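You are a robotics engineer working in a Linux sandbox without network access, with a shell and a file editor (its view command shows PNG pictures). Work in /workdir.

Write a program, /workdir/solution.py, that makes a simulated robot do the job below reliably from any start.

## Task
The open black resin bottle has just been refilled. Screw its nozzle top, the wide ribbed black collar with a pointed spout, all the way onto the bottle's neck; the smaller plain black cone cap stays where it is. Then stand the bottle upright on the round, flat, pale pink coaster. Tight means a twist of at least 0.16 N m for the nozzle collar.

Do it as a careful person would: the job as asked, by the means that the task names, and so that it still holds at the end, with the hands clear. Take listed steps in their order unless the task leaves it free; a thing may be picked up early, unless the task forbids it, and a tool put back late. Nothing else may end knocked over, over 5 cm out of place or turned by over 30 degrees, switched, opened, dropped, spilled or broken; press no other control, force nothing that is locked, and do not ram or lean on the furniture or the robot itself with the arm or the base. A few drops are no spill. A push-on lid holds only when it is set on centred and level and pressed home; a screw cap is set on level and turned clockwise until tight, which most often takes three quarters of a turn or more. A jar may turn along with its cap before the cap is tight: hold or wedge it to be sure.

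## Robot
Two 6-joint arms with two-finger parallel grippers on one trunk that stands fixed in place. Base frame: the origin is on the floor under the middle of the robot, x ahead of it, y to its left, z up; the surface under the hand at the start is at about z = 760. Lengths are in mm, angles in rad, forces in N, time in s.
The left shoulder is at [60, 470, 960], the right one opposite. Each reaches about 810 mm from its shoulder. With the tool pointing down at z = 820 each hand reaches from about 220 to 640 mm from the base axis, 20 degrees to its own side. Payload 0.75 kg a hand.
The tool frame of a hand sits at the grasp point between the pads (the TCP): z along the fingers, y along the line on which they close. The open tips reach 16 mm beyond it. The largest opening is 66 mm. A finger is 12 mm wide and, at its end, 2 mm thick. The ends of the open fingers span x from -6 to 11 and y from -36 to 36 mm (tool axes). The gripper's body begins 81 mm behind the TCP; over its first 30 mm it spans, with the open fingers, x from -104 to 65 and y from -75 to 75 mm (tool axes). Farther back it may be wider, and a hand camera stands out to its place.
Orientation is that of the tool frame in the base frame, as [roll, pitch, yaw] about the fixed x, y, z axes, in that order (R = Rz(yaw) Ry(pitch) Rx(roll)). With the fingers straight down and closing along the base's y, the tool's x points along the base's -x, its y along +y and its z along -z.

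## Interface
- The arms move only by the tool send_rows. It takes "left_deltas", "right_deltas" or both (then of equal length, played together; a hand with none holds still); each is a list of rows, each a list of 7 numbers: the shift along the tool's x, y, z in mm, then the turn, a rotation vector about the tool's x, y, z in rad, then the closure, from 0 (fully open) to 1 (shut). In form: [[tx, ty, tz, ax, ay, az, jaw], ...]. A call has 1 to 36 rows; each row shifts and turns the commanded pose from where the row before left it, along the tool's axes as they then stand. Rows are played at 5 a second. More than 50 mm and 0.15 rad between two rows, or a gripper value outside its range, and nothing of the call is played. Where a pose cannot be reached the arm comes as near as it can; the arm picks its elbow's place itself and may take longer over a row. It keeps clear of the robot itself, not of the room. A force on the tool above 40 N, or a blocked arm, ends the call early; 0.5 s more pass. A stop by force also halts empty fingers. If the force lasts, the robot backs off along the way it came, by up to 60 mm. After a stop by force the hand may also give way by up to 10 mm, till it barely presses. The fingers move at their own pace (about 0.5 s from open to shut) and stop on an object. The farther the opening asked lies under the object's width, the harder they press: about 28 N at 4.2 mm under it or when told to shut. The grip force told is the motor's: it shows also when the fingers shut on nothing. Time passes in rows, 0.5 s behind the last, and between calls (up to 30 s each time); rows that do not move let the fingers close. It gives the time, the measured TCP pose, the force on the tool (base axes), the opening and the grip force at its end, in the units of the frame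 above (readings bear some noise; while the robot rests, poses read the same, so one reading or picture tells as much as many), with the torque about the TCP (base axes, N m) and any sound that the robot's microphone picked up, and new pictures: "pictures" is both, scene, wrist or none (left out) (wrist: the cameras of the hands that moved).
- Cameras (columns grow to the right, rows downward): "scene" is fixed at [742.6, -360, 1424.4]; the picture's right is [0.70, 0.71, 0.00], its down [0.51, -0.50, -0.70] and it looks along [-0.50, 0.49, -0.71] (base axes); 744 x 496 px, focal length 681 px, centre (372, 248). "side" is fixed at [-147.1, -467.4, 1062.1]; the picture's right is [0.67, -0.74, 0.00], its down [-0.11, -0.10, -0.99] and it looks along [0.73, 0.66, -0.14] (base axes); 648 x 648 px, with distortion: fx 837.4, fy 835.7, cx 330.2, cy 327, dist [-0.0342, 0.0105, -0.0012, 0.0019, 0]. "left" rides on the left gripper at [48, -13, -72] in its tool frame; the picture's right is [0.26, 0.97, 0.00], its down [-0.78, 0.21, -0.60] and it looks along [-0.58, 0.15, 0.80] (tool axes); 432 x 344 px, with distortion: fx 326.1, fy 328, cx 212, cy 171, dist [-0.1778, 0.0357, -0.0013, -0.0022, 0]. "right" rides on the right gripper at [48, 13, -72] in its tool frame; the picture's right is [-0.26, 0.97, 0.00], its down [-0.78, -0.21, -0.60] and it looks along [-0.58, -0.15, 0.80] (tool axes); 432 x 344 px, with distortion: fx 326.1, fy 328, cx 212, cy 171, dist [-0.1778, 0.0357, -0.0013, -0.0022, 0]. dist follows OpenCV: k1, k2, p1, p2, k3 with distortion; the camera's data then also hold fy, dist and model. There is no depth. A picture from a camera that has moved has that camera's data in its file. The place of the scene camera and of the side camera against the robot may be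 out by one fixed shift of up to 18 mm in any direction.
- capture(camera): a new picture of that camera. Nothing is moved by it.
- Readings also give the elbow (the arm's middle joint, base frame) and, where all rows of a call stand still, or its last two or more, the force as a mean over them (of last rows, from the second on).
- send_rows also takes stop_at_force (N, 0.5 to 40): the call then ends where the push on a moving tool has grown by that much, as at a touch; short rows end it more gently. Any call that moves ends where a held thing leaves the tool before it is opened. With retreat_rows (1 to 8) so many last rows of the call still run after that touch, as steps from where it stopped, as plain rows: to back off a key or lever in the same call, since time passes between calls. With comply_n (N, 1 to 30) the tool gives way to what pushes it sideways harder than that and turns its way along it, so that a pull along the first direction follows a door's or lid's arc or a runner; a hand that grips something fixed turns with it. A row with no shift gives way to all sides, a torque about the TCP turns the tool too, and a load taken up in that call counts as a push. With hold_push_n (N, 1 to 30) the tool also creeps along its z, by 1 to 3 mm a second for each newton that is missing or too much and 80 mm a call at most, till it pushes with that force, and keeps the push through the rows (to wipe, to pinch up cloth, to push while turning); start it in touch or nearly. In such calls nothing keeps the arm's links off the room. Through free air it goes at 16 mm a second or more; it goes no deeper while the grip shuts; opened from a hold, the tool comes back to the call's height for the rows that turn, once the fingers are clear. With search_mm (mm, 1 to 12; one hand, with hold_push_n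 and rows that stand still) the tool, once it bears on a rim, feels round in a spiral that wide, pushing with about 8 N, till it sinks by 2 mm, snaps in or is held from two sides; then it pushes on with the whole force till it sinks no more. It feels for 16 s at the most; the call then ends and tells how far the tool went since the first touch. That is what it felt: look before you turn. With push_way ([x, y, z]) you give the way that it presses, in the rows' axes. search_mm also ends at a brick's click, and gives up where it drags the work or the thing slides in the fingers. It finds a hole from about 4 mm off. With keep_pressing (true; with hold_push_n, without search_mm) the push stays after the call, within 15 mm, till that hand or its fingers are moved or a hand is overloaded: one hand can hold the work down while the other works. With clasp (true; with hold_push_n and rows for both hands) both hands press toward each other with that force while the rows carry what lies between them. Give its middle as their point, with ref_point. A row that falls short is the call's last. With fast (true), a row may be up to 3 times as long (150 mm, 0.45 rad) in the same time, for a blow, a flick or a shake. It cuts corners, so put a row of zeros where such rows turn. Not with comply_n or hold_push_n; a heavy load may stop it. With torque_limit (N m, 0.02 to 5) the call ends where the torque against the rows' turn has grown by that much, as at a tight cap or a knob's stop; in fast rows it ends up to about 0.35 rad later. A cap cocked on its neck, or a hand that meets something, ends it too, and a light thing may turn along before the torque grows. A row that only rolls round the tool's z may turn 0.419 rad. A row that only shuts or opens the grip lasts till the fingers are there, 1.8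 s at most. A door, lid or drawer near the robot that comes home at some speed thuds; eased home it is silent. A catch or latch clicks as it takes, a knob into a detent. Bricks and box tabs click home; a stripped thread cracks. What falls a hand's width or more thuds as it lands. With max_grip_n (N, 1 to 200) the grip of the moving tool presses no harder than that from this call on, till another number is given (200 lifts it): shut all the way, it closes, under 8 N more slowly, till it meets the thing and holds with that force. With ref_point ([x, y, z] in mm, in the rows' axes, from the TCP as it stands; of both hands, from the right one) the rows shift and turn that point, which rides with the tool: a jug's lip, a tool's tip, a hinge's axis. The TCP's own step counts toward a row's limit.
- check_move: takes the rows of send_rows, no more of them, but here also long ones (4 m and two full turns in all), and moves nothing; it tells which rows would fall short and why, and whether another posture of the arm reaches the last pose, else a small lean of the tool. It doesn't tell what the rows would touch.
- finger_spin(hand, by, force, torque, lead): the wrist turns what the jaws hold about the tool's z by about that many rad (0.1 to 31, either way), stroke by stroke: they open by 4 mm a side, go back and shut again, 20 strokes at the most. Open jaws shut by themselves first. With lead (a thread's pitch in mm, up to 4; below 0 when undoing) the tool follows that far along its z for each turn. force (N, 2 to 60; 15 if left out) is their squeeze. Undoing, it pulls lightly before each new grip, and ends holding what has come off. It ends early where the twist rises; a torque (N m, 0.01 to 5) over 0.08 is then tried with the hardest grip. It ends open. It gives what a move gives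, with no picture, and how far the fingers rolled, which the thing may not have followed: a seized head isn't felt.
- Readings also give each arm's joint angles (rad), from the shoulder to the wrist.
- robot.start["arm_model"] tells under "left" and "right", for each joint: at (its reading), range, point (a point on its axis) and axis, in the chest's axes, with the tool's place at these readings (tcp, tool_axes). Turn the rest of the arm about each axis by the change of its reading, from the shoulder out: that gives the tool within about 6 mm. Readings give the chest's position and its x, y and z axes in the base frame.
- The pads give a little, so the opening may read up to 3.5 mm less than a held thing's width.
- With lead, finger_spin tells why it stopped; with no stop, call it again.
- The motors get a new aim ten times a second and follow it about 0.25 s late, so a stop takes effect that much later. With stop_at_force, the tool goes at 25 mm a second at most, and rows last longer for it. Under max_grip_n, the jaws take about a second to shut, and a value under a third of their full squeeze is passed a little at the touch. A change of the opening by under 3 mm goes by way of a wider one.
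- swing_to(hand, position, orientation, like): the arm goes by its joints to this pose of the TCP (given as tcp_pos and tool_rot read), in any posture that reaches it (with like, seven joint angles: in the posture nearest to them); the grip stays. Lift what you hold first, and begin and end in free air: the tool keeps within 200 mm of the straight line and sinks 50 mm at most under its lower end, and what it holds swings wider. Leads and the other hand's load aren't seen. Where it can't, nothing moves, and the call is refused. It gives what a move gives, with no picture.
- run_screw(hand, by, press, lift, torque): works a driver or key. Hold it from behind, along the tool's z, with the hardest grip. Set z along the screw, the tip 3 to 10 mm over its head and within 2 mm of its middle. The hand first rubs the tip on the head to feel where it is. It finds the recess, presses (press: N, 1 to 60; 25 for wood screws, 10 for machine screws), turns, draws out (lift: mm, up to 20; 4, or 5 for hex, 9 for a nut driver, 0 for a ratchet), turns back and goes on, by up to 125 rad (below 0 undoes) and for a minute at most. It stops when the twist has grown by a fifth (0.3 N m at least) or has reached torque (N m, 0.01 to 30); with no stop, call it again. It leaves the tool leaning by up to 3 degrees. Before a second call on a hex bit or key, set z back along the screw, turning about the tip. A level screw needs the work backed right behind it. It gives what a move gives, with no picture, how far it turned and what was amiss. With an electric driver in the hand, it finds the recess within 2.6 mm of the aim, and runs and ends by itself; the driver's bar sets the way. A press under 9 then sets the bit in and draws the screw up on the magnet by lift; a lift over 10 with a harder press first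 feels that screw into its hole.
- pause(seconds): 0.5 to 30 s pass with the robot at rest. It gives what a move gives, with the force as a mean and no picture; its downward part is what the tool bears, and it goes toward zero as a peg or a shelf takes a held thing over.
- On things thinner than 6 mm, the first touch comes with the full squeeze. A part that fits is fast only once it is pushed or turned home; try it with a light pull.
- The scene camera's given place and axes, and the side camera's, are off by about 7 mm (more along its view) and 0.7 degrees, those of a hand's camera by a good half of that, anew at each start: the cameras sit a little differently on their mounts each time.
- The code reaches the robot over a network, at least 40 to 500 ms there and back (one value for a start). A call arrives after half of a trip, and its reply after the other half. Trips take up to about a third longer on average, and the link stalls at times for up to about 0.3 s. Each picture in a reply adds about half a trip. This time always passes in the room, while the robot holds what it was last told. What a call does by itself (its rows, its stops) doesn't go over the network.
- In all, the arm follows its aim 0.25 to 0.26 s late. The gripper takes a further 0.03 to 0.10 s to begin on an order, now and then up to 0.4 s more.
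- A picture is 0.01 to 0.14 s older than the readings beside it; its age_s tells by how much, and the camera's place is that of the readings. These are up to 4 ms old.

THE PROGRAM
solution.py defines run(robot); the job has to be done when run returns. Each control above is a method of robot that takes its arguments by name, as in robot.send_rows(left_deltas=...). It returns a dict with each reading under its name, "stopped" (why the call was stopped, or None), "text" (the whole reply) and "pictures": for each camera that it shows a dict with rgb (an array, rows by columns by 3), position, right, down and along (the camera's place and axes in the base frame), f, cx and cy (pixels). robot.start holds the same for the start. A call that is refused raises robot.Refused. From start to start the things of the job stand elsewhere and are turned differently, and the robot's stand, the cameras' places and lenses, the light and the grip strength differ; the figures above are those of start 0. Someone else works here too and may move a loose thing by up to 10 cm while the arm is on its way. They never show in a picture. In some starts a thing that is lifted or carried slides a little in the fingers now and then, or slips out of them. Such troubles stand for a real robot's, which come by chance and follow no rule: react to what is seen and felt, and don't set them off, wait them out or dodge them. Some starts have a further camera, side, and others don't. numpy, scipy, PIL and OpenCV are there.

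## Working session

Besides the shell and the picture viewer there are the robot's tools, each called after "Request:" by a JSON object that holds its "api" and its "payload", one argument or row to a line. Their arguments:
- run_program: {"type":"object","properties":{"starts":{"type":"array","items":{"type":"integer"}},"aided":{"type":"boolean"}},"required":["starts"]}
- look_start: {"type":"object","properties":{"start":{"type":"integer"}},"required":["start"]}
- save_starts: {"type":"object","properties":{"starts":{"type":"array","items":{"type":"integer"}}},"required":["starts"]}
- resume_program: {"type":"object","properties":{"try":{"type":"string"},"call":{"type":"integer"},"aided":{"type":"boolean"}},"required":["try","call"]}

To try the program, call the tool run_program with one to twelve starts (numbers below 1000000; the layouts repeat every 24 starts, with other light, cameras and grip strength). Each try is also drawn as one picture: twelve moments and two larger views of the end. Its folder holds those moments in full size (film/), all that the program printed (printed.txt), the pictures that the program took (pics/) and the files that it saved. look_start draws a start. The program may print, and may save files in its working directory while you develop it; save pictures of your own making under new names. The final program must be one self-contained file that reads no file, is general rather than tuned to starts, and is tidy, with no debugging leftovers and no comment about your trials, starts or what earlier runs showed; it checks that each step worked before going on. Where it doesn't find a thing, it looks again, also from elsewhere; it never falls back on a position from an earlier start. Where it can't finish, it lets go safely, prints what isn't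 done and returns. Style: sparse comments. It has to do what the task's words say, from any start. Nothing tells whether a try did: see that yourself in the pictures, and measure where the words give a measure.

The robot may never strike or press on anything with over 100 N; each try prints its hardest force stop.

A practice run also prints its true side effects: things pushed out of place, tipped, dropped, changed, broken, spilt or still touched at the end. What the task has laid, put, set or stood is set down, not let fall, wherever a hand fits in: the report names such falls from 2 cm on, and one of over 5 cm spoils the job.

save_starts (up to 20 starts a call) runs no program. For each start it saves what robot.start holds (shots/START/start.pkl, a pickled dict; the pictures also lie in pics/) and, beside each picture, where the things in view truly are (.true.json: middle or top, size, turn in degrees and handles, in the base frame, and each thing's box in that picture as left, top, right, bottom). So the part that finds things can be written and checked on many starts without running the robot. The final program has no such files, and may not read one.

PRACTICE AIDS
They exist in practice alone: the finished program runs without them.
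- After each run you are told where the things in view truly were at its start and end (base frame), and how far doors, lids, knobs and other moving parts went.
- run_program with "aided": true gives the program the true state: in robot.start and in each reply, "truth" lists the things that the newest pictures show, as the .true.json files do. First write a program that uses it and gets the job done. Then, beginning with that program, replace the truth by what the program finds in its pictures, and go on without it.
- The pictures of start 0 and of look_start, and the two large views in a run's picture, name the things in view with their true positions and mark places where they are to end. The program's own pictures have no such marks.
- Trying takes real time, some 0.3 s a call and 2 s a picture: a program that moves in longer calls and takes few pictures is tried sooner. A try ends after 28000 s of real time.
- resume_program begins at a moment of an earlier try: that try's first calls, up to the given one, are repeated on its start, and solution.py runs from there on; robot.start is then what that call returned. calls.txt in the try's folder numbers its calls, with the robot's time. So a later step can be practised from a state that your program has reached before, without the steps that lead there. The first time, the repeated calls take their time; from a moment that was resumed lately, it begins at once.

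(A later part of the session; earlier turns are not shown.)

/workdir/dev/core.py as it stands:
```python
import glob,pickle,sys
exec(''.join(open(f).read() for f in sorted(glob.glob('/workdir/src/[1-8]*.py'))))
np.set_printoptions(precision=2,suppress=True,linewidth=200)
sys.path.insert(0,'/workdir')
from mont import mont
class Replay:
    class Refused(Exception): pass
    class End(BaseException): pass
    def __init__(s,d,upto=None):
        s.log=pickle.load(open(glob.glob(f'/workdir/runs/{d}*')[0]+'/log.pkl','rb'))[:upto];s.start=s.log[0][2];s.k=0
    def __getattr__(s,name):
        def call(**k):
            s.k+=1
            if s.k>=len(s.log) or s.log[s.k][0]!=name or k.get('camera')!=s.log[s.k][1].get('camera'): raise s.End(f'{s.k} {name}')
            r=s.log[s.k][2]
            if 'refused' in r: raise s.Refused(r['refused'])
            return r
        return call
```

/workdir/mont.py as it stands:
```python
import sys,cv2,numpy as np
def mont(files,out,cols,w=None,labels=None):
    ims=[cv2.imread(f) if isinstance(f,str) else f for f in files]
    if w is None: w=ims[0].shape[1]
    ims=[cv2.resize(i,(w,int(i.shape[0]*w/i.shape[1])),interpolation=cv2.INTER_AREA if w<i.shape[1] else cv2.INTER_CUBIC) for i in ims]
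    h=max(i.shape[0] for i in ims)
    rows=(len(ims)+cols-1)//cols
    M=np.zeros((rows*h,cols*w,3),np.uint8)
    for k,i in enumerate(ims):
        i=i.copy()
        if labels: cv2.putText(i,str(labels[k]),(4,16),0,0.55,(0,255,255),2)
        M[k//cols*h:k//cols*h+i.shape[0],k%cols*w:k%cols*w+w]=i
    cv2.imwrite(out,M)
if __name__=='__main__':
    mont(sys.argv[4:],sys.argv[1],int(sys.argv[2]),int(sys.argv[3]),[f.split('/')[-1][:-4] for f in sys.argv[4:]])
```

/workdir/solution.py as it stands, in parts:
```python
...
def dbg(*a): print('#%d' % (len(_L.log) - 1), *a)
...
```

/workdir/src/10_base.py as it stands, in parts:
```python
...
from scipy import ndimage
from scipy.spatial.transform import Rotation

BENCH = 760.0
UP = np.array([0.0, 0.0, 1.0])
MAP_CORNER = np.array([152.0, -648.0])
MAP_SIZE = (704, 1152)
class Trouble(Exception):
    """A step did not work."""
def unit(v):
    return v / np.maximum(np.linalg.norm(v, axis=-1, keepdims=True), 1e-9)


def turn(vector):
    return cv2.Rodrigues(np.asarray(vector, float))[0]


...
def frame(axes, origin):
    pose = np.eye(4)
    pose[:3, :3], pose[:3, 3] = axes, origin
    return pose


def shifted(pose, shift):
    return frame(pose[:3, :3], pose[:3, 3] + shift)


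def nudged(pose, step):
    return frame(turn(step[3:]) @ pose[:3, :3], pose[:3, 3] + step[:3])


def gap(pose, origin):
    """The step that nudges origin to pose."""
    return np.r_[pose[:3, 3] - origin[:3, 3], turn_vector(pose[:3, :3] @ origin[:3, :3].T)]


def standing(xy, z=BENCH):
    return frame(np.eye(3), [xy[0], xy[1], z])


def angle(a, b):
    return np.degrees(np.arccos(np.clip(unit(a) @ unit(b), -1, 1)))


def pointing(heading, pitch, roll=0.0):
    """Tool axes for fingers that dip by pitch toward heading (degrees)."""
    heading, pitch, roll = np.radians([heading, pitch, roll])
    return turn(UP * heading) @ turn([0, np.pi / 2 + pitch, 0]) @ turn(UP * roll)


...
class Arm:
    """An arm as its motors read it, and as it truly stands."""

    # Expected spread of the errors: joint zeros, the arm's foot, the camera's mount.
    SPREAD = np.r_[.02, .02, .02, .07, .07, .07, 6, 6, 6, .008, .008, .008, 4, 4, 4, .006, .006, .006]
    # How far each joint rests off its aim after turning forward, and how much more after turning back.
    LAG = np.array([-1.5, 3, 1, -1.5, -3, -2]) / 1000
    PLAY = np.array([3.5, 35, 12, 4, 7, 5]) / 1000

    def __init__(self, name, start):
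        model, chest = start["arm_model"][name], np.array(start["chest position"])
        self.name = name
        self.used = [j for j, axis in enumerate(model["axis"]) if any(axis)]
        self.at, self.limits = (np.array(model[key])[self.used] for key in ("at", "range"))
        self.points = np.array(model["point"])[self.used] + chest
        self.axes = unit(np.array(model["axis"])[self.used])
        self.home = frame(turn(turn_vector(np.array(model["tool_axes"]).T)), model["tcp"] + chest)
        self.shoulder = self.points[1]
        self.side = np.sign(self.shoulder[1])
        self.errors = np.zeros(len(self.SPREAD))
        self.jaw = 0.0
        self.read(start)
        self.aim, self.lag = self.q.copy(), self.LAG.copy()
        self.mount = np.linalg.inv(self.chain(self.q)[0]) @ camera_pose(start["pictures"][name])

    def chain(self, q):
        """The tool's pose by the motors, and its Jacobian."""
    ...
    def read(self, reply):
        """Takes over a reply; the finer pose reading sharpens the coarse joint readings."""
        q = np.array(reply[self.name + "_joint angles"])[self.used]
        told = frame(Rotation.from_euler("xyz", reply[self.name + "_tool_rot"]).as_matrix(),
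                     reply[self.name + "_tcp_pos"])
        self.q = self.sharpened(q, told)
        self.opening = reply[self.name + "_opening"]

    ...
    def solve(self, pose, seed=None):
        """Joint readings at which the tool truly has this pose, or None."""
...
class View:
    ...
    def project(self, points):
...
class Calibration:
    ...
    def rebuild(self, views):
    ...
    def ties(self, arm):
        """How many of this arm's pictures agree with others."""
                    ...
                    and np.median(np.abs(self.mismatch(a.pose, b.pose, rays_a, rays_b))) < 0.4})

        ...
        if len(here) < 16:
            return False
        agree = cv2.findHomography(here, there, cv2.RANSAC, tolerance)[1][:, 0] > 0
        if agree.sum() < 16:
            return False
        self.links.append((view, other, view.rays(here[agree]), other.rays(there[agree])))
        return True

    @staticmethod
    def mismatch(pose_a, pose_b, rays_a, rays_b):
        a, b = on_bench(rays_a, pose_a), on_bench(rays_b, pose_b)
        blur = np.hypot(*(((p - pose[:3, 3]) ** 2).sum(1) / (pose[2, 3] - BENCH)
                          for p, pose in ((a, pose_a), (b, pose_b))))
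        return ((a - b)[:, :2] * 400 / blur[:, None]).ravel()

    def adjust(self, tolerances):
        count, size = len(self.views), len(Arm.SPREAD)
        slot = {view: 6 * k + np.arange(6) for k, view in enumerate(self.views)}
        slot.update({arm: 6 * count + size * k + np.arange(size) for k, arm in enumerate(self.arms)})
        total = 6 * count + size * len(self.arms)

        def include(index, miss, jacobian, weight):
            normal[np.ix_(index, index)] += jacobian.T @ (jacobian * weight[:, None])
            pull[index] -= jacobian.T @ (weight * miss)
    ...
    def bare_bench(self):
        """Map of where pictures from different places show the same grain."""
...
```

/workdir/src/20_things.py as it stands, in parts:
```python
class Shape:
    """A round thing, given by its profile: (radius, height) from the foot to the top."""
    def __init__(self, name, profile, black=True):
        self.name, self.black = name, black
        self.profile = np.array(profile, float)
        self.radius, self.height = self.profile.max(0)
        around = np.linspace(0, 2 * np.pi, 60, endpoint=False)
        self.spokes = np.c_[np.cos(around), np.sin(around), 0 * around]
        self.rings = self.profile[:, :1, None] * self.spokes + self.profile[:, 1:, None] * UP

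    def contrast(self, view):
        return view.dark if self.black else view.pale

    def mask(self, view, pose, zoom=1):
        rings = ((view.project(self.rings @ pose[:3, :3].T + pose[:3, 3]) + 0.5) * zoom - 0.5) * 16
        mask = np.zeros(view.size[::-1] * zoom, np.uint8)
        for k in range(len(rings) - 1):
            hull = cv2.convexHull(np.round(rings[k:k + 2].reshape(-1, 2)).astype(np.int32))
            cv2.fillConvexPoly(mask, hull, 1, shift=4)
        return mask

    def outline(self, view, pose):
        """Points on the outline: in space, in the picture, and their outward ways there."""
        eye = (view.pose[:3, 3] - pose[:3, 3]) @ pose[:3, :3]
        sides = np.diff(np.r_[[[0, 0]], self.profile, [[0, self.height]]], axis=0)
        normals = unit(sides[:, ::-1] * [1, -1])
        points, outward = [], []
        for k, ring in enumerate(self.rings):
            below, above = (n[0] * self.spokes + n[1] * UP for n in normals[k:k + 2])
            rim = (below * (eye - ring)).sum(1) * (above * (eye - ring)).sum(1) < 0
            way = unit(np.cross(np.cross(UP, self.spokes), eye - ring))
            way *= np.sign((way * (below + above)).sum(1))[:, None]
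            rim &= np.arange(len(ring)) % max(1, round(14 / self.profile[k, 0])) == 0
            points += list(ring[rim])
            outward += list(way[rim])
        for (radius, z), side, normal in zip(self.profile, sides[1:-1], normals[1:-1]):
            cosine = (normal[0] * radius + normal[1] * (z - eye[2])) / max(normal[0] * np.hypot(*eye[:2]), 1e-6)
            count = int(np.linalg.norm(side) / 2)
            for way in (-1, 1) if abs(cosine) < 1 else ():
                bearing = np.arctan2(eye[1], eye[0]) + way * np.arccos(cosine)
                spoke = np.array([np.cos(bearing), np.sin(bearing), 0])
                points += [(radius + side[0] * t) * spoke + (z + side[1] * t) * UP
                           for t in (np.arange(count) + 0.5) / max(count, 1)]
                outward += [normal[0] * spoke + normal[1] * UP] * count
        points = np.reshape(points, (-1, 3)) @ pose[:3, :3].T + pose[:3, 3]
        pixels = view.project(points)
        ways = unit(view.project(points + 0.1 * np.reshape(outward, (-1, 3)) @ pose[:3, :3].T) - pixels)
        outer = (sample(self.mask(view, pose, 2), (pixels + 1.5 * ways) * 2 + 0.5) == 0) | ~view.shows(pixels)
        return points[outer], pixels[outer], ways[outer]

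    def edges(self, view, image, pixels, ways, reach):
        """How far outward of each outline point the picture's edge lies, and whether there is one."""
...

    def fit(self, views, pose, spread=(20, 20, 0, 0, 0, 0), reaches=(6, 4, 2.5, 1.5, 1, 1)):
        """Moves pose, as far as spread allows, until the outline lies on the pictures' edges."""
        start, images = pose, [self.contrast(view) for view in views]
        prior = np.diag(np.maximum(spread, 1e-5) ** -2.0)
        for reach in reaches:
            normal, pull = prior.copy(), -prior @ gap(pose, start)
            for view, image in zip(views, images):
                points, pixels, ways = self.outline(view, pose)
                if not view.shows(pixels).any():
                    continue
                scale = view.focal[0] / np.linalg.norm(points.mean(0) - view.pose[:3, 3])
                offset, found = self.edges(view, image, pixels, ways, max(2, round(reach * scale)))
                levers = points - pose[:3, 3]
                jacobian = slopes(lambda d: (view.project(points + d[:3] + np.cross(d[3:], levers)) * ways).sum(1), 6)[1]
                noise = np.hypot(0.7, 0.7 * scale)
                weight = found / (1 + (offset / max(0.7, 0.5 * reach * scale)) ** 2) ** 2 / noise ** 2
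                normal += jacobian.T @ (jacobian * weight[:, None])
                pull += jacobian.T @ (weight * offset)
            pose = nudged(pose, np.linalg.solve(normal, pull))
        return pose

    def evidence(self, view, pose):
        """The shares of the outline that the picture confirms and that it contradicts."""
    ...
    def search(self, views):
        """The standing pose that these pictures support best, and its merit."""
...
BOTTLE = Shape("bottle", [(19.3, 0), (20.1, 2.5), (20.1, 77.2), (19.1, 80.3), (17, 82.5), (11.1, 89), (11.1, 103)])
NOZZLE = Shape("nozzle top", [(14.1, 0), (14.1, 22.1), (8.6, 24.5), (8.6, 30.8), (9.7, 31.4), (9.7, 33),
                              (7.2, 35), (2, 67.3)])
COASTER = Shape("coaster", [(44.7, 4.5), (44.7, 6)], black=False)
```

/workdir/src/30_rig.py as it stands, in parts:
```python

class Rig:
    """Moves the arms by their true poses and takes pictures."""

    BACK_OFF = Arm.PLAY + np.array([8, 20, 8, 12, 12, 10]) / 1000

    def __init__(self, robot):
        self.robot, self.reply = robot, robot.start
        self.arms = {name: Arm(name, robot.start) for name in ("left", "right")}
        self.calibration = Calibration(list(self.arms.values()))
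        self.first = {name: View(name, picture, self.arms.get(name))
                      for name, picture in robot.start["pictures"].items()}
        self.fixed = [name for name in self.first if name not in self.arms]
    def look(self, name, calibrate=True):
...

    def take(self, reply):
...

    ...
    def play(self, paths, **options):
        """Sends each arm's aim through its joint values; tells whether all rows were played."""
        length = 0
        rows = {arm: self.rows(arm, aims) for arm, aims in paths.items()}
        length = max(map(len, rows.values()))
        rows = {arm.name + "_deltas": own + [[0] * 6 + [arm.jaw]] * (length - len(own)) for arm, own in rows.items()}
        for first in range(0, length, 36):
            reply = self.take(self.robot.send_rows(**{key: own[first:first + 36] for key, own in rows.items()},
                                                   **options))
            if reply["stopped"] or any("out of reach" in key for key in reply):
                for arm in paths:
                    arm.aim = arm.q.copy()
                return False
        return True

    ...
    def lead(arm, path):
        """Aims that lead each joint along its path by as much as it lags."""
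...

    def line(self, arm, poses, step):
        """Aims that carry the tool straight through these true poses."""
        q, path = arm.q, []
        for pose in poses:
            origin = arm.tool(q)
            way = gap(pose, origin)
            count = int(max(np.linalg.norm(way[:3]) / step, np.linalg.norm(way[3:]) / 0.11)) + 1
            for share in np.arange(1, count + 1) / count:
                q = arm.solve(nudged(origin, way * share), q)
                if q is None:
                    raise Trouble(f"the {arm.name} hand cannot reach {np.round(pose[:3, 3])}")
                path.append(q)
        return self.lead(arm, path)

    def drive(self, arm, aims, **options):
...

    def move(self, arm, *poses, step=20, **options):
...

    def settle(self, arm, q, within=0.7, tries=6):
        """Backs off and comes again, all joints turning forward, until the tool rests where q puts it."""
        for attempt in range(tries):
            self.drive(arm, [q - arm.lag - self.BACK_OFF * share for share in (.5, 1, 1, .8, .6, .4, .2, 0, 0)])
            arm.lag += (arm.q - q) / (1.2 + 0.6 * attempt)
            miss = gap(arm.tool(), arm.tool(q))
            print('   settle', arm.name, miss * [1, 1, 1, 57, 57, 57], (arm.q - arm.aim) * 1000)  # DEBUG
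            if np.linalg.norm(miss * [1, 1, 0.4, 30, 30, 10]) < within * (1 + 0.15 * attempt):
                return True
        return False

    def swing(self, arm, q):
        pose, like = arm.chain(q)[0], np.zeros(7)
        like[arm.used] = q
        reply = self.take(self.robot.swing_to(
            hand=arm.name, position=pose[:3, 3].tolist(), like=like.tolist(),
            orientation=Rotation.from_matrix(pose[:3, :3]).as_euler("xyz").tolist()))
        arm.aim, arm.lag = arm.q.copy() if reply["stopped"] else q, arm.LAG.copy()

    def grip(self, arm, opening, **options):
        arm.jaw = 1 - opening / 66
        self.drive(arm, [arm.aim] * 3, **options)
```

```bash
cd /workdir && sed -n '/=====/,$p' runs/013_start4/printed.txt | grep -vE "TRUE|settle" | sed 's/\.0\b//g; s/lag \[[^]]*\]//'
```

```text
=====
--- [-0.55 -0.84 -0.  ] [ 0. -0. -0.] 6
hover [-0.2   2.82 -4.16] [ 0.05 -5.76]  [([355, -17, 901], 6), ([359, -12, 811], 0)]
[ 3.  6. -2.] [0.01 2.53 0.94] [ 0.05 -5.87]  [([356, -17, 896], 7), ([359, -12, 811], 0)]
[ 0.  6. -3.] [ 0.23 -0.22  2.96] [ 0.05 -5.75]  [([357, -15, 894], 6), ([359, -12, 811], 0)]
[-3.  6. -4.] [ 0.89 -2.54  3.86] [ 0.07 -5.63]  [([359, -13, 893], 6), ([361, -11, 812], 1)]
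[-1.  3. -7.] [ 0.95 -1.89  6.64] [ 0.1  -3.24]  [([360, -12, 890], 4), ([361, -11, 812], 0)]
[  0.   0. -10.] [ 0.83 -1.63  8.91] [-0.16 -0.3 ]  [([361, -11, 888], 0), ([360, -11, 812], 0)]
[  0.   0. -17.] [ 0.84 -1.83  9.22] [-0.06 -0.7 ]  [([361, -11, 888], 0), ([360, -11, 811], 0)]
up [ -0.3    0.07 -20.36] [-0.13  0.19]  [([359, -11, 917], 1), ([359, -12, 811], 0)]
--- [-0.55 -0.84 -0.  ] [ 1.26 -0.82 -0.  ] 6
hover [ 1.8   3.34 -3.8 ] [-0.14 -5.88]  [([357, -18, 900], 5), ([359, -12, 811], 0)]
[ 3.  6. -2.] [ 1.21  1.49 -0.21] [-0.13 -6.27]  [([358, -17, 897], 6), ([359, -12, 811], 0)]
[ 0.  6. -3.] [0.23 0.17 2.05] [ 0.23 -6.15]  [([358, -15, 894], 6), ([359, -12, 811], 0)]
[-3.  6. -4.] [ 0.57 -2.42  3.57] [ 0.23 -5.78]  [([359, -13, 893], 5), ([360, -11, 812], 1)]
[-1.  3. -7.] [ 0.75 -2.46  6.55] [ 0.23 -3.18]  [([360, -11, 890], 3), ([360, -11, 812], 0)]
[  0.   0. -10.] [ 0.42 -1.08  8.76] [ 0.13 -0.43]  [([360, -11, 888], 0), ([360, -11, 811], 0)]
[  0.   0. -17.] [ 0.51 -1.6   8.94] [ 0.13 -0.58]  [([360, -11, 888], 0), ([360, -11, 811], 0)]
up [  0.43  -0.75 -19.92] [0.11 0.07]  [([360, -11, 917], 1), ([359, -11, 811], 0)]
--- [-0.55 -0.84 -0.  ] [-1.26  0.82  0.  ] 6
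hover [-2.33  2.73 -4.77] [ 0.03 -6.04]  [([354, -15, 902], 6), ([359, -12, 811], 0)]
[ 3.  6. -2.] [-1.74  1.89  0.11] [ 0.04 -6.12]  [([355, -15, 896], 6), ([359, -11, 811], 0)]
[ 0.  6. -3.] [-1.01  0.11  0.05] [ 0.11 -5.91]  [([357, -14, 897], 5), ([359, -11, 811], 0)]
[-3.  6. -4.] [ 0.3  -1.47  4.95] [ 0.03 -5.35]  [([359, -13, 892], 5), ([360, -11, 812], 0)]
[-1.  3. -7.] [ 0.36 -1.24  7.65] [ 0.03 -3.1 ]  [([359, -12, 889], 3), ([360, -11, 812], 0)]
[  0.   0. -10.] [ 0.23 -1.6   8.73] [ 0.13 -0.38]  [([360, -10, 888], 1), ([360, -11, 812], 0)]
[  0.   0. -17.] [ 0.31 -1.72  8.9 ] [ 0.01 -0.56]  [([360, -10, 888], 0), ([360, -11, 811], 0)]
up [ -0.43  -0.61 -19.76] [-0.01  0.23]  [([360, -11, 917], 1), ([359, -11, 812], 0)]
--- [ 0.84 -0.55 -0.  ] [ 0. -0. -0.] 6
hover [ 3.31 -0.07 -4.67] [-5.78  0.04]  [([365, -15, 901], 6), ([359, -11, 811], 0)]
[ 3.  6. -2.] [ 2.39 -0.42  0.86] [-6.2  -0.12]  [([365, -14, 896], 6), ([359, -11, 811], 0)]
[ 0.  6. -3.] [ 2.15 -0.67  0.84] [-6.23 -0.21]  [([365, -14, 896], 6), ([359, -11, 811], 0)]
[-3.  6. -4.] [ 1.61 -1.08  1.06] [-6.12 -0.33]  [([364, -13, 895], 6), ([359, -11, 811], 0)]
[-1.  3. -7.] [ 1.17 -1.25  0.65] [-3.15 -0.66]  [([362, -12, 896], 3), ([359, -11, 811], 0)]
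[  0.   0. -10.] [ 1.3  -1.55  0.97] [-0.18 -0.75]  [([363, -12, 896], 4), ([359, -11, 811], 0)]
[  0.   0. -17.] [ 0.56 -1.26  9.  ] [ 0.01 -0.76]  [([364, -13, 888], 9), ([360, -11, 811], 0)]
up [  0.23   0.78 -21.97] [0.08 0.25]  [([363, -14, 919], 8), ([358, -12, 812], 1)]
--- [ 0.84 -0.55 -0.  ] [-0.82 -1.26 -0.  ] 6
hover [ 2.57  1.35 -3.62] [-6.02  0.19]  [([367, -18, 900], 15), ([358, -12, 812], 1)]
[ 3.  6. -2.] [2.43 1.43 1.9 ] [-6.01  0.  ]  [([367, -18, 894], 15), ([358, -12, 812], 1)]
[ 0.  6. -3.] [0.51 1.55 2.78] [-6.01  0.04]  [([366, -17, 894], 15), ([358, -12, 812], 1)]
[-3.  6. -4.] [0.09 1.58 4.19] [-5.9  0.1]  [([365, -17, 892], 14), ([358, -12, 812], 1)]
[-1.  3. -7.] [-0.25  1.7   7.76] [-3.15  0.07]  [([363, -16, 889], 12), ([358, -12, 812], 1)]
[  0.   0. -10.] [-0.09  1.26  8.82] [-0.1  -0.18]  [([362, -15, 888], 9), ([358, -12, 812], 1)]
[  0.   0. -17.] [-0.2  -0.07  9.01] [ 0.02 -0.69]  [([362, -14, 888], 8), ([358, -11, 812], 0)]
up [  0.03   0.04 -20.45] [0.1  0.14]  [([363, -14, 918], 8), ([358, -12, 812], 1)]
--- [ 0.84 -0.55 -0.  ] [0.82 1.26 0.  ] 6
hover [ 4.55 -1.87 -5.08] [-5.96  0.08]  [([371, -17, 902], 14), ([358, -12, 812], 0)]
[ 3.  6. -2.] [ 2.73 -1.94 -0.  ] [-5.88 -0.2 ]  [([369, -15, 896], 14), ([358, -12, 812], 0)]
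[ 0.  6. -3.] [ 3.11 -1.7   0.73] [-5.73 -0.12]  [([369, -16, 896], 14), ([358, -11, 811], 0)]
[-3.  6. -4.] [ 2.1  -1.41  1.82] [-5.73  0.01]  [([368, -16, 895], 14), ([358, -11, 811], 0)]
[-1.  3. -7.] [ 2.29 -2.07  1.52] [-2.72 -0.26]  [([367, -14, 895], 11), ([359, -11, 811], 0)]
[  0.   0. -10.] [ 2.27 -2.37  1.23] [ 0.05 -0.57]  [([366, -13, 896], 8), ([359, -11, 811], 1)]
[  0.   0. -17.] [ 2.94 -3.13  1.33] [ 0.23 -0.93]  [([366, -13, 896], 8), ([359, -10, 811], 1)]
up [ -1.26   0.51 -19.6 ] [-0.09  0.2 ]  [([362, -13, 917], 9), ([359, -11, 811], 0)]
calls 138 real 186 cpu 34
```

```bash
cd /workdir && python3 - <<'E'
p='src/10_base.py';s=open(p).read()
s=s.replace("from scipy.spatial.transform import Rotation","from scipy.spatial import cKDTree\nfrom scipy.spatial.transform import Rotation")
s=s.replace('''def nudged(pose, step):''','''def placed(pose, points):
    return np.asarray(points) @ pose[:3, :3].T + pose[:3, 3]


def nudged(pose, step):''')
s=s.replace("LAG = np.array([-1.5, 3, 1, -1.5, -3, -2]) / 1000","LAG = np.array([-2, 3, 3, -1.5, -4, -3]) / 1000")
s=s.replace("PLAY = np.array([3.5, 35, 12, 4, 7, 5]) / 1000","PLAY = np.array([3.5, 38, 12, 4, 7, 6]) / 1000")
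s=s.replace("        self.jaw = 0.0\n","        self.jaw, self.load, self.grasp = 0.0, None, None\n")
open(p,'w').write(s)
p='src/20_things.py';s=open(p).read()
s=s.replace("view.project(self.rings @ pose[:3, :3].T + pose[:3, 3])","view.project(placed(pose, self.rings))")
s=s.replace("points = np.reshape(points, (-1, 3)) @ pose[:3, :3].T + pose[:3, 3]","points = placed(pose, np.reshape(points, (-1, 3)))")
s=s.replace('''reaches=(6, 4, 2.5, 1.5, 1, 1)):
        """Moves pose, as far as spread allows, until the outline lies on the pictures' edges."""''','''reaches=(6, 4, 2.5, 1.5, 1, 0.5), axes=np.eye(3)):
        """Moves pose, as far as spread allows along and about axes, until the outline lies on the edges."""''')
s=s.replace("        prior = np.diag(np.maximum(spread, 1e-5) ** -2.0)\n","        axes = np.kron(np.eye(2), axes)\n        prior = axes @ np.diag(np.maximum(spread, 1e-5) ** -2.0) @ axes.T\n")
s=s.replace('''COASTER =''','''CLOSED_BOTTLE = Shape("closed bottle", np.r_[BOTTLE.profile[:-2], [[12, 88]], NOZZLE.profile + [0, 88.5]])
COASTER =''')
open(p,'w').write(s)
p='src/30_rig.py';s=open(p).read()
s=s.replace("        length = 0\n","")
s=s.replace("BACK_OFF = Arm.PLAY + np.array([8, 20, 8, 12, 12, 10]) / 1000","BACK_OFF = Arm.PLAY + np.array([7, 18, 10, 12, 12, 10]) / 1000")
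a=s.index("    def settle(");b=s.index("    def swing(")
s=s[:a]+'''    def settle(self, arm, pose, within=1.0):
        """Backs off and comes again, all joints turning forward, until the tool rests at this pose."""
        q = self.joints(arm, pose, arm.q)
        for attempt in range(7):
            self.drive(arm, [q - arm.lag - self.BACK_OFF * share for share in (.5, 1, 1, .8, .6, .4, .2, .1, 0)])
            arm.lag += (arm.q - q) / (1.5 + 0.7 * attempt)
            miss = gap(arm.tool(), pose)
            dbg('   settle', arm.name, miss * [1, 1, 1, 57, 57, 57], (arm.q - arm.aim) * 1000)
            if np.linalg.norm(miss * [1, 1, 0.4, 30, 30, 10]) < within * 1.18 ** attempt:
                return
        raise Trouble(f"the {arm.name} hand does not come to rest where it should")

'''+s[b:]
s=s.replace('''    def line(self, arm, poses, step):''','''    @staticmethod
    def joints(arm, pose, seed):
        q = arm.solve(pose, seed)
        if q is None:
            raise Trouble(f"the {arm.name} hand cannot reach {np.round(pose[:3, 3])}")
        return q

    def line(self, arm, poses, step):''')
s=s.replace('''                q = arm.solve(nudged(origin, way * share), q)
                if q is None:
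                    raise Trouble(f"the {arm.name} hand cannot reach {np.round(pose[:3, 3])}")
''','''                q = self.joints(arm, nudged(origin, way * share), q)
''')
s=s.replace("count = int(max(np.linalg.norm(way[:3]) / step, np.linalg.norm(way[3:]) / 0.11)) + 1","count = int(max(np.linalg.norm(way[:3]) / step, np.linalg.norm(way[3:]) / min(0.11, step / 60))) + 1")
s=s[:s.index("    def swing(")]+'''    def swing(self, arm, q):
        pose, like = arm.chain(q)[0], np.zeros(7)
        like[arm.used] = q
        reply = self.take(self.robot.swing_to(
            hand=arm.name, position=pose[:3, 3].tolist(), like=like.tolist(),
            orientation=Rotation.from_matrix(pose[:3, :3]).as_euler("xyz").tolist()))
        arm.aim, arm.lag = arm.q.copy() if reply["stopped"] else q, arm.LAG.copy()
        if reply["stopped"]:
            raise Trouble(f"the {arm.name} hand was stopped: {reply['stopped']}")

    @staticmethod
    def ascent(arm, q):
        """The path on which the shoulder alone lifts the hand over everything on the bench."""
        path = [q]
        while arm.tool(path[-1])[2, 3] < BENCH + 200 and len(path) < 25:
            path.append(path[-1] - 0.035 * SHOULDER)
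        return path

    def rise(self, arm):
        path = self.ascent(arm, arm.q)[1:]
        if path:
            self.drive(arm, self.lead(arm, path))

    def travel(self, arm, q):
        path = self.ascent(arm, q)[::-1]
        self.rise(arm)
        self.swing(arm, path[0] - 0.02 * SHOULDER)
        self.drive(arm, self.lead(arm, path + path[-1:]))

    def grip(self, arm, opening, **options):
        arm.jaw = 1 - opening / 66
        self.drive(arm, [arm.aim] * 3, **options)
'''
s=s.replace('''

class Rig:''','''

SHOULDER, ROLL = np.eye(6)[[1, 5]]


class Rig:''',1)
open(p,'w').write(s)
E
cat > src/40_bench.py <<'E'


def box(*spans):
    sides = [np.linspace(low, high, int((high - low) / 12) + 2) for low, high in spans]
    return np.stack(np.meshgrid(*sides), -1).reshape(-1, 3)


# The open hand as points in the tool frame: fingers, then rail, cameras and wrist.
FINGERS = np.array([[x, side * y, z] for side in (-1, 1) for z in np.linspace(16, -80, 9)
                    for x in (-10 + z / 6, 12 - z / 6) for y in (33, 41 - z / 3)])
BODY = np.r_[box((-30, 30), (-75, 75), (-111, -81)), box((35, 65), (-28, 28), (-90, -72)),
             box((-110, -60), (-22, 22), (-135, -96)), box((-30, 30), (-30, 30), (-230, -111))]
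HAND = np.r_[FINGERS, BODY]

# Tool places of the left hand with heading, pitch and roll; the right hand mirrors them.
SURVEY = [((300, 300, 1020), 20, 95, 0), ((480, 200, 990), 33, 55, 130), ((380, 160, 960), 15, 65, 0),
          ((420, 200, 1050), -30, 100, 0), ((500, 260, 980), 100, 85, 0), ((330, 170, 970), 55, 100, 0)]


class Bench:
    """Knows where things are, and picks them up and sets them down."""

    def __init__(self, rig):
        self.rig, self.arms = rig, list(rig.arms.values())
        self.places, self.bare = {}, None

    def other(self, arm):
        return next(other for other in self.arms if other is not arm)

    @staticmethod
    def survey_pose(arm, station):
        (x, y, z), heading, pitch, roll = station
        return frame(pointing(-arm.side * heading, pitch, -arm.side * roll), [x, arm.side * y, z])

    def park(self, arm):
        self.rig.travel(arm, self.rig.joints(arm, self.survey_pose(arm, SURVEY[0]), None))

    def survey(self):
        rig, views = self.rig, []
        for station in SURVEY:
            paths = {arm: rig.line(arm, [self.survey_pose(arm, station)], 30) for arm in self.arms}
            if rig.play({arm: aims + aims[-1:] * 2 for arm, aims in paths.items()}):
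                views += [rig.look(name, calibrate=False) for name in rig.arms]
        return views

    def calibrate(self):
        calibration = self.rig.calibration
        calibration.rebuild(list(self.rig.first.values()) + self.survey())
        dbg('ties', [calibration.ties(arm) for arm in self.arms])
        for arm in self.arms:
            if calibration.ties(arm) < 6:
                cells = np.argwhere(calibration.bare_bench())[:, ::-1] + MAP_CORNER
                if not len(cells):
                    raise Trouble("the bench was not recognised")
                near = cells[arm.distance(cells) <= np.percentile(arm.distance(cells), 40)].mean(0)
                calibration.rebuild(self.look_around(arm, standing(near), calibrate=False))
                self.park(arm)
                dbg('ties', [calibration.ties(arm) for arm in self.arms])
        if min(map(calibration.ties, self.arms)) < 3:
            raise Trouble("the cameras could not be calibrated")
        self.bare = calibration.bare_bench()
        for shape in (BOTTLE, NOZZLE, COASTER):
            self.spot(shape, calibration.views)

    def watch(self, arm, place, swerve=0, pitch=75, distance=320):
        """Turns a hand's camera to a place."""
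        point, ahead = place[:3, 3] + 40 * UP, [48 - 0.41 * distance, 0, 0.91 * distance - 72]
        for change in (0, -15, 15, -30, 30):
            axes = pointing(arm.heading(point) + swerve, pitch + change)
            q = arm.solve(frame(axes, np.maximum(point - axes @ ahead, [-np.inf, -np.inf, BENCH + 205])))
            if q is not None and q[4] > 0.3:
                return self.rig.travel(arm, q)

    def look_around(self, arm, place, calibrate=True):
        views = []
        for swerve, pitch, distance in ((-30, 70, 400), (0, 55, 470), (35, 70, 400), (10, 85, 320), (0, 70, 360)):
            self.watch(arm, place, swerve, pitch, distance)
            views.append(self.rig.look(arm.name, calibrate))
        return views

    def pictures(self):
        return [self.rig.look(name) for name in (*self.rig.arms, *self.rig.fixed)]

    def spot(self, shape, views):
        """Notes where these pictures show a thing; tells whether they do."""
        if shape in self.places:
            pose = shape.fit(views, self.places[shape])
            dbg('track', shape.name, pose[:3, 3], np.array([shape.evidence(view, pose) for view in views[-4:]]).ravel())
            if shape.merit(views, pose) > 0.45:
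                self.places[shape] = pose
                return True
        pose, merit = shape.search(views)
        dbg('search', shape.name, merit, pose is not None and (pose[:3, 3], pose[:3, 2], np.array([shape.evidence(view, pose) for view in views[-4:]]).ravel()))
        if merit > 0.6:
            self.places[shape] = pose
        return merit > 0.6

    def find(self, *shapes):
        """Makes sure that these things have a place, surveying the bench anew if need be."""
        for _ in range(2):
            missing = [shape for shape in shapes if shape not in self.places]
            if not missing:
                return
            views = self.survey() + [self.rig.look(name) for name in self.rig.fixed]
            for shape in shapes:
                self.spot(shape, views)
        for shape in shapes:
            if shape not in self.places:
                raise Trouble(f"the {shape.name} was not found")

    def shift_of(self, shape, views):
        """How far a thing has moved since it was last seen."""
        before = self.places[shape]
        if not self.spot(shape, views):
            del self.places[shape]
            raise Trouble(f"the {shape.name} is no longer where it was")
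        return np.linalg.norm(gap(self.places[shape], before) * [1, 1, 1, 30, 30, 30])

    def free_place(self, shape, near, suits):
        """The standing place nearest to near that is bare bench and suits."""
        cells = np.stack(np.meshgrid(*(MAP_CORNER[k] + np.arange(MAP_SIZE[k]) for k in (0, 1))), -1)
        bare = ndimage.binary_closing(self.bare, iterations=3)
        for other, pose in self.places.items():
            away = np.linalg.norm(cells - pose[:2, 3], axis=-1) - other.radius
            bare = bare | (away < 12) if other is shape else bare & (away > 12)
        cells = cells[(ndimage.distance_transform_edt(bare) > shape.radius + 12) & suits(cells)]
        if not len(cells):
            raise Trouble(f"there is no free place for the {shape.name}")
        return standing(cells[np.linalg.norm(cells - near[:2], axis=1).argmin()])

    def choose(self, arm, shape, place, grasps, retreat):
        """The easiest tool pose, with room for the hand, that has the thing at place in one of these grasps."""
        things = [placed(pose, thing.cloud) for thing, pose in self.places.items() if thing.black and thing is not shape]
        hand = placed(self.other(arm).tool(), HAND) if self.other(arm).load else np.zeros((1, 3))
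        obstacles, options = cKDTree(np.concatenate([hand, *things])), []
        for rank, grasp in enumerate(grasps):
            for heading in np.radians(np.arange(0, 360, 10)):
                pose = place @ frame(turn(UP * heading), np.zeros(3)) @ grasp
                if abs(pose[2, 1]) > 0.25 or placed(pose, BODY)[:, 2].min() < BENCH + 5:
                    continue
                q, away = arm.solve(pose), retreat(pose)
                start = None if q is None else arm.solve(away, q)
                if start is None or min(np.sign(q[4]) * np.array([q[4], start[4]])) < 0.2:
                    continue
                room = min(obstacles.query(placed(p, HAND))[0].min() for p in (pose, away))
                if room > 8:
                    cost = 3 * rank + abs(q[3]) + 0.1 * abs(q[5]) + 5 * abs(pose[2, 1]) + max(0, 45 - room) / 15
                    options.append((cost, pose, start))
        if not options:
            raise Trouble(f"the {arm.name} hand has no way to the {shape.name}'s place")
        dbg('choose', shape.name, len(options), min(options, key=lambda option: option[0])[::2])
        return min(options, key=lambda option: option[0])[1:]

    def pick(self, arm, shape):
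        """Comes near, looks again, and grips the thing where it is."""
        rig, style = self.rig, STYLES[shape]
        for _ in range(4):
            before = self.places[shape]
            pose, start = self.choose(arm, shape, before, style.grasps, style.retreat)
            rig.travel(arm, start)
            views = self.pictures()
            moved = self.shift_of(shape, views)
            if moved < 6:
                pose = self.places[shape] @ np.linalg.inv(before) @ pose
                rig.move(arm, shifted(pose, 8 * UP), step=9)
                return self.close(arm, shape, pose)
        raise Trouble(f"the {shape.name} does not stay in place")

    def close(self, arm, shape, pose):
        self.rig.settle(arm, pose, 1.3)
        self.rig.grip(arm, 0, max_grip_n=STYLES[shape].squeeze)
        dbg('closed', shape.name, arm.opening, self.rig.reply[arm.name + '_gripper_force'])
        if not -4.5 < arm.opening - 2 * shape.radius < 2.5:
            raise Trouble(f"the {arm.name} hand missed the {shape.name}")
        thing = np.linalg.inv(arm.tool()) @ self.places[shape]
        arm.load, arm.grasp = shape, np.linalg.inv(shifted(thing, [0, -thing[1, 3], 0]))

    def feel(self, arm):
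        if arm.opening < 2 * arm.load.radius - 9:
            shape, arm.load = arm.load, None
            raise Trouble(f"the {shape.name} slipped out of the {arm.name} hand")

    def measure(self, arm, views):
        """Sees how the held thing sits in the fingers, and gives its pose."""
        self.feel(arm)
        shape, tool, fits = arm.load, arm.tool(), []
        for lean, sunk in ((0, 0), (0, 7), (0.2, 3), (-0.2, 3), (0.4, 3), (-0.4, 3)):
            pose = shifted(tool @ frame(turn([0, lean, 0]), np.zeros(3)) @ np.linalg.inv(arm.grasp), -sunk * UP)
            pose = shape.fit(views, pose, (4, 1, 4, 0.015, 0.1, 0.015), axes=tool[:3, :3])
            fits.append((shape.merit(views, pose) - 0.03 * bool(fits), pose))
        merit, pose = max(fits, key=lambda fit: fit[0])
        dbg('measure', shape.name, np.array([fit[0] for fit in fits]), 'change', gap(np.linalg.inv(tool) @ pose, np.linalg.inv(arm.grasp)) * [1, 1, 1, 57, 57, 57], pose[:3, 3], pose[:2, 2] * 57)
        if merit > 0.2:
            arm.grasp = np.linalg.inv(pose) @ tool
        return tool @ np.linalg.inv(arm.grasp)

    def lower(self, arm, place):
        """Lowers the held thing until it stands at the height of place."""
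        rig = self.rig
        foot = (arm.tool() @ np.linalg.inv(arm.grasp))[2, 3]
        rig.move(arm, shifted(arm.tool(), (place[2, 3] - foot) * UP), step=3)
        for _ in range(10):
            height = arm.tool()[2, 3]
            rig.drive(arm, [arm.aim + k * SHOULDER / arm.distance(place[:3, 3]) for k in (1, 2)])
            dbg('   lower', (arm.tool() @ np.linalg.inv(arm.grasp))[:3, 3], (arm.q - arm.aim) * 1000)
            if height - arm.tool()[2, 3] < 0.7:
                break
        self.places[arm.load] = standing((arm.tool() @ np.linalg.inv(arm.grasp))[:2, 3], place[2, 3])

    def release(self, arm):
        shape, arm.load = arm.load, None
        self.rig.grip(arm, arm.opening + 6)
        self.rig.grip(arm, 66)
        if shape:
            self.rig.move(arm, STYLES[shape].retreat(arm.tool()), step=10)


class SideGrip:
    """How a bottle is held: by its body, with the fingers almost level."""
    grasps = [frame(pointing(0, 8), [-5, 0, 68])]
    squeeze = 26

    @staticmethod
    def retreat(pose):
        return shifted(pose, 60 * UP - 35 * pose[:3, 2])


class TopGrip:
    """How the nozzle top is held: by its collar, with the spout between the fingers if possible."""
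    grasps = [frame(axes, 12 * UP - 9 * axes[:, 2]) for axes in (pointing(0, pitch) for pitch in (90, 70, 50))]
    squeeze = 200

    @staticmethod
    def retreat(pose):
        return shifted(pose, 35 * UP - 35 * pose[:3, 2])


STYLES = {BOTTLE: SideGrip, CLOSED_BOTTLE: SideGrip, NOZZLE: TopGrip}
E
cat > src/50_job.py <<'E'


class Job:
    """The steps of the task, each checked before the next."""

    SEAT = 94.0
    COLLAR_GRIP = 21.0
    LEAD = 3.7
    TIGHT = 0.24

    def __init__(self, robot):
        self.rig = Rig(robot)
        self.bench = Bench(self.rig)
        self.places = self.bench.places
        self.holder = self.screwer = None
        self.stage = "set on"

    def work_places(self, cells, slack=0):
        """Where one hand can hold the bottle while the other comes from above."""
        holder, screwer = self.holder.distance(cells), self.screwer.distance(cells)
        nozzle, coaster = (np.linalg.norm(cells - self.places[shape][:2, 3], axis=-1) for shape in (NOZZLE, COASTER))
        return np.min([holder - 460, 730 - holder, screwer - 330, 540 - screwer, nozzle - 135, coaster - 95], 0) > -slack

    def carry_bottle(self, arm, place):
        """Carries the held bottle, upright and low, until it hangs just over place."""
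        rig, bench, shape = self.rig, self.bench, arm.load
        height = BENCH + 22
        foot = (arm.tool() @ np.linalg.inv(arm.grasp))[2, 3]
        rig.move(arm, shifted(arm.tool(), (height - foot) * UP), step=4)
        bench.measure(arm, bench.pictures())
        pose = bench.choose(arm, shape, place, [arm.grasp], SideGrip.retreat)[0]
        rig.move(arm, shifted(pose, (height - place[2, 3]) * UP), step=8)
        views = bench.pictures()
        bench.measure(arm, views)
        return views

    def stand_bottle(self, arm, place):
        pose = self.bench.choose(arm, arm.load, place, [arm.grasp], SideGrip.retreat)[0]
        self.rig.move(arm, shifted(pose, 8 * UP), step=3)
        self.bench.lower(arm, place)

    def hold_bottle(self):
        bench = self.bench
        for _ in range(4):
            place = self.places[BOTTLE]
            arm = self.holder if self.holder.distance(place[:3, 3]) < 755 else self.screwer
            bench.watch(bench.other(arm), place)
            bench.pick(arm, BOTTLE)
            if self.work_places(self.places[BOTTLE][:2, 3], slack=25):
                if arm is self.holder:
                    return
            else:
                place = bench.free_place(BOTTLE, self.places[BOTTLE][:3, 3], self.work_places)
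                dbg('work place', place[:3, 3])
                bench.watch(bench.other(arm), place)
                self.carry_bottle(arm, place)
                self.stand_bottle(arm, place)
            bench.release(arm)
        raise Trouble("the bottle could not be brought between the hands")

    def fetch_nozzle(self):
        """Picks up the nozzle top; if it then sits askew, stands it on the bench and grips it afresh."""
        rig, bench, arm = self.rig, self.bench, self.screwer
        for _ in range(4):
            if not arm.load:
                bench.pick(arm, NOZZLE)
                rig.move(arm, shifted(arm.tool(), 30 * UP), step=6)
                bench.measure(arm, [rig.look(arm.name)])
            if self.sits_well():
                return
            self.put_nozzle_down()
        raise Trouble("the nozzle top could not be gripped straight")

    def sits_well(self):
        nozzle = np.linalg.inv(self.screwer.grasp)
        return angle(nozzle[:3, 2], -UP) < 5 and abs(nozzle[0, 3]) < 4 and 12 < nozzle[2, 3] < 29

    def put_nozzle_down(self):
        bench, arm = self.bench, self.screwer

        def suits(cells):
            bottle = np.linalg.norm(cells - self.places[BOTTLE][:2, 3], axis=-1)
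            return (np.abs(arm.distance(cells) - 430) < 90) & (bottle > 150)

        place = bench.free_place(NOZZLE, self.places[NOZZLE][:3, 3], suits)
        pose, start = bench.choose(arm, NOZZLE, place, [arm.grasp], TopGrip.retreat)
        self.rig.travel(arm, start)
        self.rig.move(arm, shifted(pose, 10 * UP), step=8)
        bench.lower(arm, place)
        bench.release(arm)

    def neck(self, height):
        """A pose on the held bottle's axis, with y toward the screwing arm's shoulder."""
        bottle, arm = self.holder.tool() @ np.linalg.inv(self.holder.grasp), self.screwer
        across = unit(np.cross(arm.shoulder - bottle[:3, 3], bottle[:3, 2]))
        return frame(np.c_[across, np.cross(bottle[:3, 2], across), bottle[:3, 2]], placed(bottle, height * UP))

    def over_neck(self, toward, lean, above):
        """The tool pose that holds the collar over the rim, shifted and leaning along the line of closing."""
        grasp = self.screwer.grasp
        spin = np.arctan2(self.screwer.side * grasp[0, 1], self.screwer.side * grasp[1, 1])
        axes = turn([-np.radians(lean), 0, 0]) @ turn(UP * spin)
        return self.neck(BOTTLE.height) @ frame(axes, [0, toward, above]) @ grasp

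    def set_on(self):
        """Hooks the low side of the leaning collar over the neck, then rights and lowers it."""
        rig, bench, arm = self.rig, self.bench, self.screwer
        for aside in (0, 0, 1.5, -1.5, 0, 3, -3):
            self.fetch_nozzle()
            rig.travel(arm, rig.joints(arm, self.over_neck(55, 7, 25), None))
            bench.measure(arm, [rig.look(arm.name)])
            if not self.sits_well():
                continue
            offset = aside * self.neck(0)[:3, 0]
            rig.move(arm, self.over_neck(3.5, 7, 22), step=10)
            rig.settle(arm, shifted(self.over_neck(3.5, 7, 6), offset))
            way = ((3.5, 7, -2), (0, 7, -3.5), (-2.5, 7, -5), (-0.5, 3.5, -7.5), (0, 0, -10), (0, 0, -14))
            rig.move(arm, *(shifted(self.over_neck(*station), offset) for station in way), step=0.8)
            bench.feel(arm)
            collar = np.linalg.inv(self.neck(self.SEAT)) @ arm.tool() @ np.linalg.inv(arm.grasp)
            dbg('seat', collar[:3, 3], collar[:2, 2] * 57, (arm.q - arm.aim) * 1000)
            if collar[2, 3] < 3:
                self.stage, arm.load = "tighten", None
                del self.places[NOZZLE]
                bench.release(arm)
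                return
            rig.move(arm, self.over_neck(0, 0, 0), self.over_neck(0, 0, 25), step=3)
        raise Trouble("the nozzle top does not go onto the neck")

    def twist(self):
        return self.rig.reply[self.screwer.name + "_torque"][2]

    def screw(self, by, **options):
        """Rolls the wrist, following the thread down; tells how far it went."""
        arm, before = self.screwer, self.screwer.q[5]
        way = ROLL + SHOULDER * self.LEAD / (2 * np.pi) / arm.distance(arm.tool()[:3, 3])
        self.rig.play({arm: [arm.aim + way * share for share in np.linspace(0, by, int(abs(by) / 0.125) + 2)[1:]]},
                      **options)
        dbg('   screw %.2f' % arm.q[5], self.twist(), self.rig.reply[self.holder.name + '_torque'][2], arm.opening, (np.linalg.inv(self.neck(0)) @ arm.tool())[:3, 3], (arm.q - arm.aim) * 1000)
        return arm.q[5] - before

    def tighten(self):
        rig, arm, turned, idle = self.rig, self.screwer, 0.0, []
        for _ in range(7):
            height = max(self.SEAT - self.LEAD * turned / (2 * np.pi), 88.5) + self.COLLAR_GRIP
            pose = self.neck(height) @ frame(pointing(-90, 90, -155), np.zeros(3))
            rig.drive(arm, [arm.aim + ROLL * (-2.7 - arm.aim[5])])
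            rig.settle(arm, pose, 0.9)
            for _ in range(3):
                self.screw(0.04)
                idle.append(self.twist())
            rig.grip(arm, 0, max_grip_n=200)
            if abs(arm.opening - 27.5) > 3:
                raise Trouble("the collar is not where it should be")
            width, twists = arm.opening, []
            while arm.q[5] < 2.75 and arm.opening > width - 1.5 and len(twists) < 14:
                turned += self.screw(0.05)
                twists.append(self.twist() - np.median(idle))
                if len(twists) >= 3 and np.median(twists[-3:]) > self.TIGHT:
                    dbg('TIGHT after %.2f turns' % (turned / 2 / np.pi), twists, idle)
                    self.stage = "stand"
                    self.bench.release(arm)
                    return
                if len(twists) >= 2 and np.mean(twists[-2:]) < 0.08:
                    turned += self.screw(2.8 - arm.q[5], torque_limit=0.14)
                    twists = []
            self.bench.release(arm)
        raise Trouble("the nozzle top does not get tight")

    def stand_on_coaster(self):
        bench, arm = self.bench, self.holder
        bench.watch(bench.other(arm), self.places[CLOSED_BOTTLE])
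        if not arm.load:
            bench.pick(arm, CLOSED_BOTTLE)
        for _ in range(4):
            place = shifted(self.places[COASTER], COASTER.height * UP)
            self.carry_bottle(arm, place)
            bench.watch(bench.other(arm), place)
            views = bench.pictures()
            bench.measure(arm, views)
            if bench.shift_of(COASTER, views) < 6:
                break
        self.stand_bottle(arm, place)
        bench.release(arm)
        self.rig.rise(arm)
        views = bench.pictures()
        for shape in (CLOSED_BOTTLE, COASTER):
            bench.shift_of(shape, views)
        off = np.linalg.norm(gap(self.places[CLOSED_BOTTLE], self.places[COASTER])[:2])
        dbg('off centre', off)
        if off > 18:
            raise Trouble("the bottle does not stand on the coaster")

    def work(self):
        bench = self.bench
        if bench.bare is None:
            bench.calibrate()
        if self.stage == "set on":
            bench.find(BOTTLE, NOZZLE, COASTER)
            self.screwer, self.holder = sorted(bench.arms, key=lambda arm: arm.distance(self.places[NOZZLE][:3, 3])
                                               - arm.distance(self.places[COASTER][:3, 3]))
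            self.hold_bottle()
            bench.measure(self.holder, bench.pictures())
            self.set_on()
        if self.stage == "tighten":
            self.tighten()
            self.places[CLOSED_BOTTLE], self.holder.load = self.places.pop(BOTTLE), CLOSED_BOTTLE
        self.stand_on_coaster()


def run(robot):
    Job(robot).work()
    print("The nozzle top is tight and the bottle stands on the coaster.")
E
python3 - <<'E'
p='/workdir/src/20_things.py';s=open(p).read()
s=s.replace('''self.profile[:, 1:, None] * UP
''','''self.profile[:, 1:, None] * UP
        self.cloud = np.concatenate([np.interp(z, *self.profile.T[::-1]) * self.spokes[::4] + z * UP
                                     for z in np.linspace(0, self.height, 16)])
''',1)
open(p,'w').write(s)
E
cat > b.sh <<'E'
cat /workdir/src/[1-9]*.py > /workdir/solution.py; python3 -m py_compile /workdir/solution.py
E
sh b.sh; sed -i 's/^np.set_printoptions/def dbg(*a): print(*a)\nnp.set_printoptions/' dev/core.py
cat > dev/t13.py <<'E'
from core import *
import time
R=Replay('007');rig=Rig(R);B=Bench(rig);L,Rr=B.arms
for arm in B.arms:
    for st in SURVEY:
        p=rig.line(arm,[B.survey_pose(arm,st)],30);arm.q=arm.aim=p[-1];print(len(p),p[-1],min(q[4] for q in p))
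B.places={BOTTLE:standing((360,-12)),NOZZLE:standing((450,-170))}
t=time.time();print(B.choose(L,BOTTLE,B.places[BOTTLE],SideGrip.grasps,SideGrip.retreat),time.time()-t)
t=time.time();print(B.choose(Rr,NOZZLE,B.places[NOZZLE],TopGrip.grasps,TopGrip.retreat),time.time()-t)
for p in ((405,242),(351,145),(330,280),(470,-150)):
    try: B.choose(L,BOTTLE,standing(p),SideGrip.grasps,SideGrip.retreat)
    except Trouble as e: print(p,e)
B.choose(Rr,NOZZLE,standing((450,-20)),TopGrip.grasps,TopGrip.retreat)
E
cd dev; python3 t13.py
```

```text
5 [ 0.6  -0.19  1.87  0.02  1.5   0.25] 1.497406334240093
20 [0.57 0.13 1.74 0.   0.63 2.26] 0.6328851051957464
19 [ 0.88  0.09  1.82 -0.33  0.86  0.79] 0.649182324629568
10 [0.57 0.38 1.08 0.16 1.75 1.12] 0.9598026030220366
21 [ 0.41  0.45  1.2   0.09  1.46 -1.35] 1.4636764537032383
8 [ 0.85  0.27  1.48 -0.02  1.54 -0.11] 1.4339152440941618
7 [ 0.6  -0.19  1.87  0.02  1.5   0.25] 1.4973222229920573
20 [0.57 0.13 1.74 0.   0.63 2.26] 0.6328841318560123
19 [ 0.88  0.09  1.82 -0.33  0.86  0.79] 0.649184194849451
10 [0.57 0.38 1.08 0.16 1.75 1.12] 0.9598161421303264
21 [ 0.41  0.45  1.2   0.09  1.46 -1.35] 1.4635883392392717
8 [ 0.85  0.27  1.48 -0.02  1.54 -0.11] 1.433837803695313
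choose bottle 15 (np.float64(0.060944627070809713), array([ 0.99,  0.52,  2.17, -0.07, -0.98,  0.03]))
(array([[ -0.07,   0.87,   0.5 , 357.5 ],
       [  0.12,   0.5 ,  -0.86,  -7.67],
       [ -0.99,   0.  ,  -0.14, 828.  ],
       [  0.  ,   0.  ,   0.  ,   1.  ]]), array([ 0.99,  0.52,  2.17, -0.07, -0.98,  0.03])) 0.32230043411254883
choose nozzle top 92 (np.float64(0.004409148614475457), array([ 0.66,  0.6 ,  1.39, -0.  ,  1.15, -0.04]))
(array([[  -0.77,   -0.64,    0.  ,  450.  ],
       [  -0.64,    0.77,    0.  , -170.  ],
       [  -0.  ,    0.  ,   -1.  ,  781.  ],
       [   0.  ,    0.  ,    0.  ,    1.  ]]), array([ 0.66,  0.6 ,  1.39, -0.  ,  1.15, -0.04])) 0.42511796951293945
choose bottle 22 (np.float64(0.11852981410905329), array([ 0.67,  0.36,  2.73,  0.14, -1.38, -0.01]))
choose bottle 22 (np.float64(0.05979070749825844), array([ 0.8 ,  0.37,  2.66, -0.07, -1.31,  0.01]))
choose bottle 20 (np.float64(0.6522835099547026), array([ 0.07,  0.38,  2.93, -0.79, -1.55, -0.12]))
(470, -150) the left hand has no way to the bottle's place
choose nozzle top 33 (np.float64(1.5666164590417853), array([0.86, 1.12, 0.41, 0.  , 1.61, 0.16]))
```

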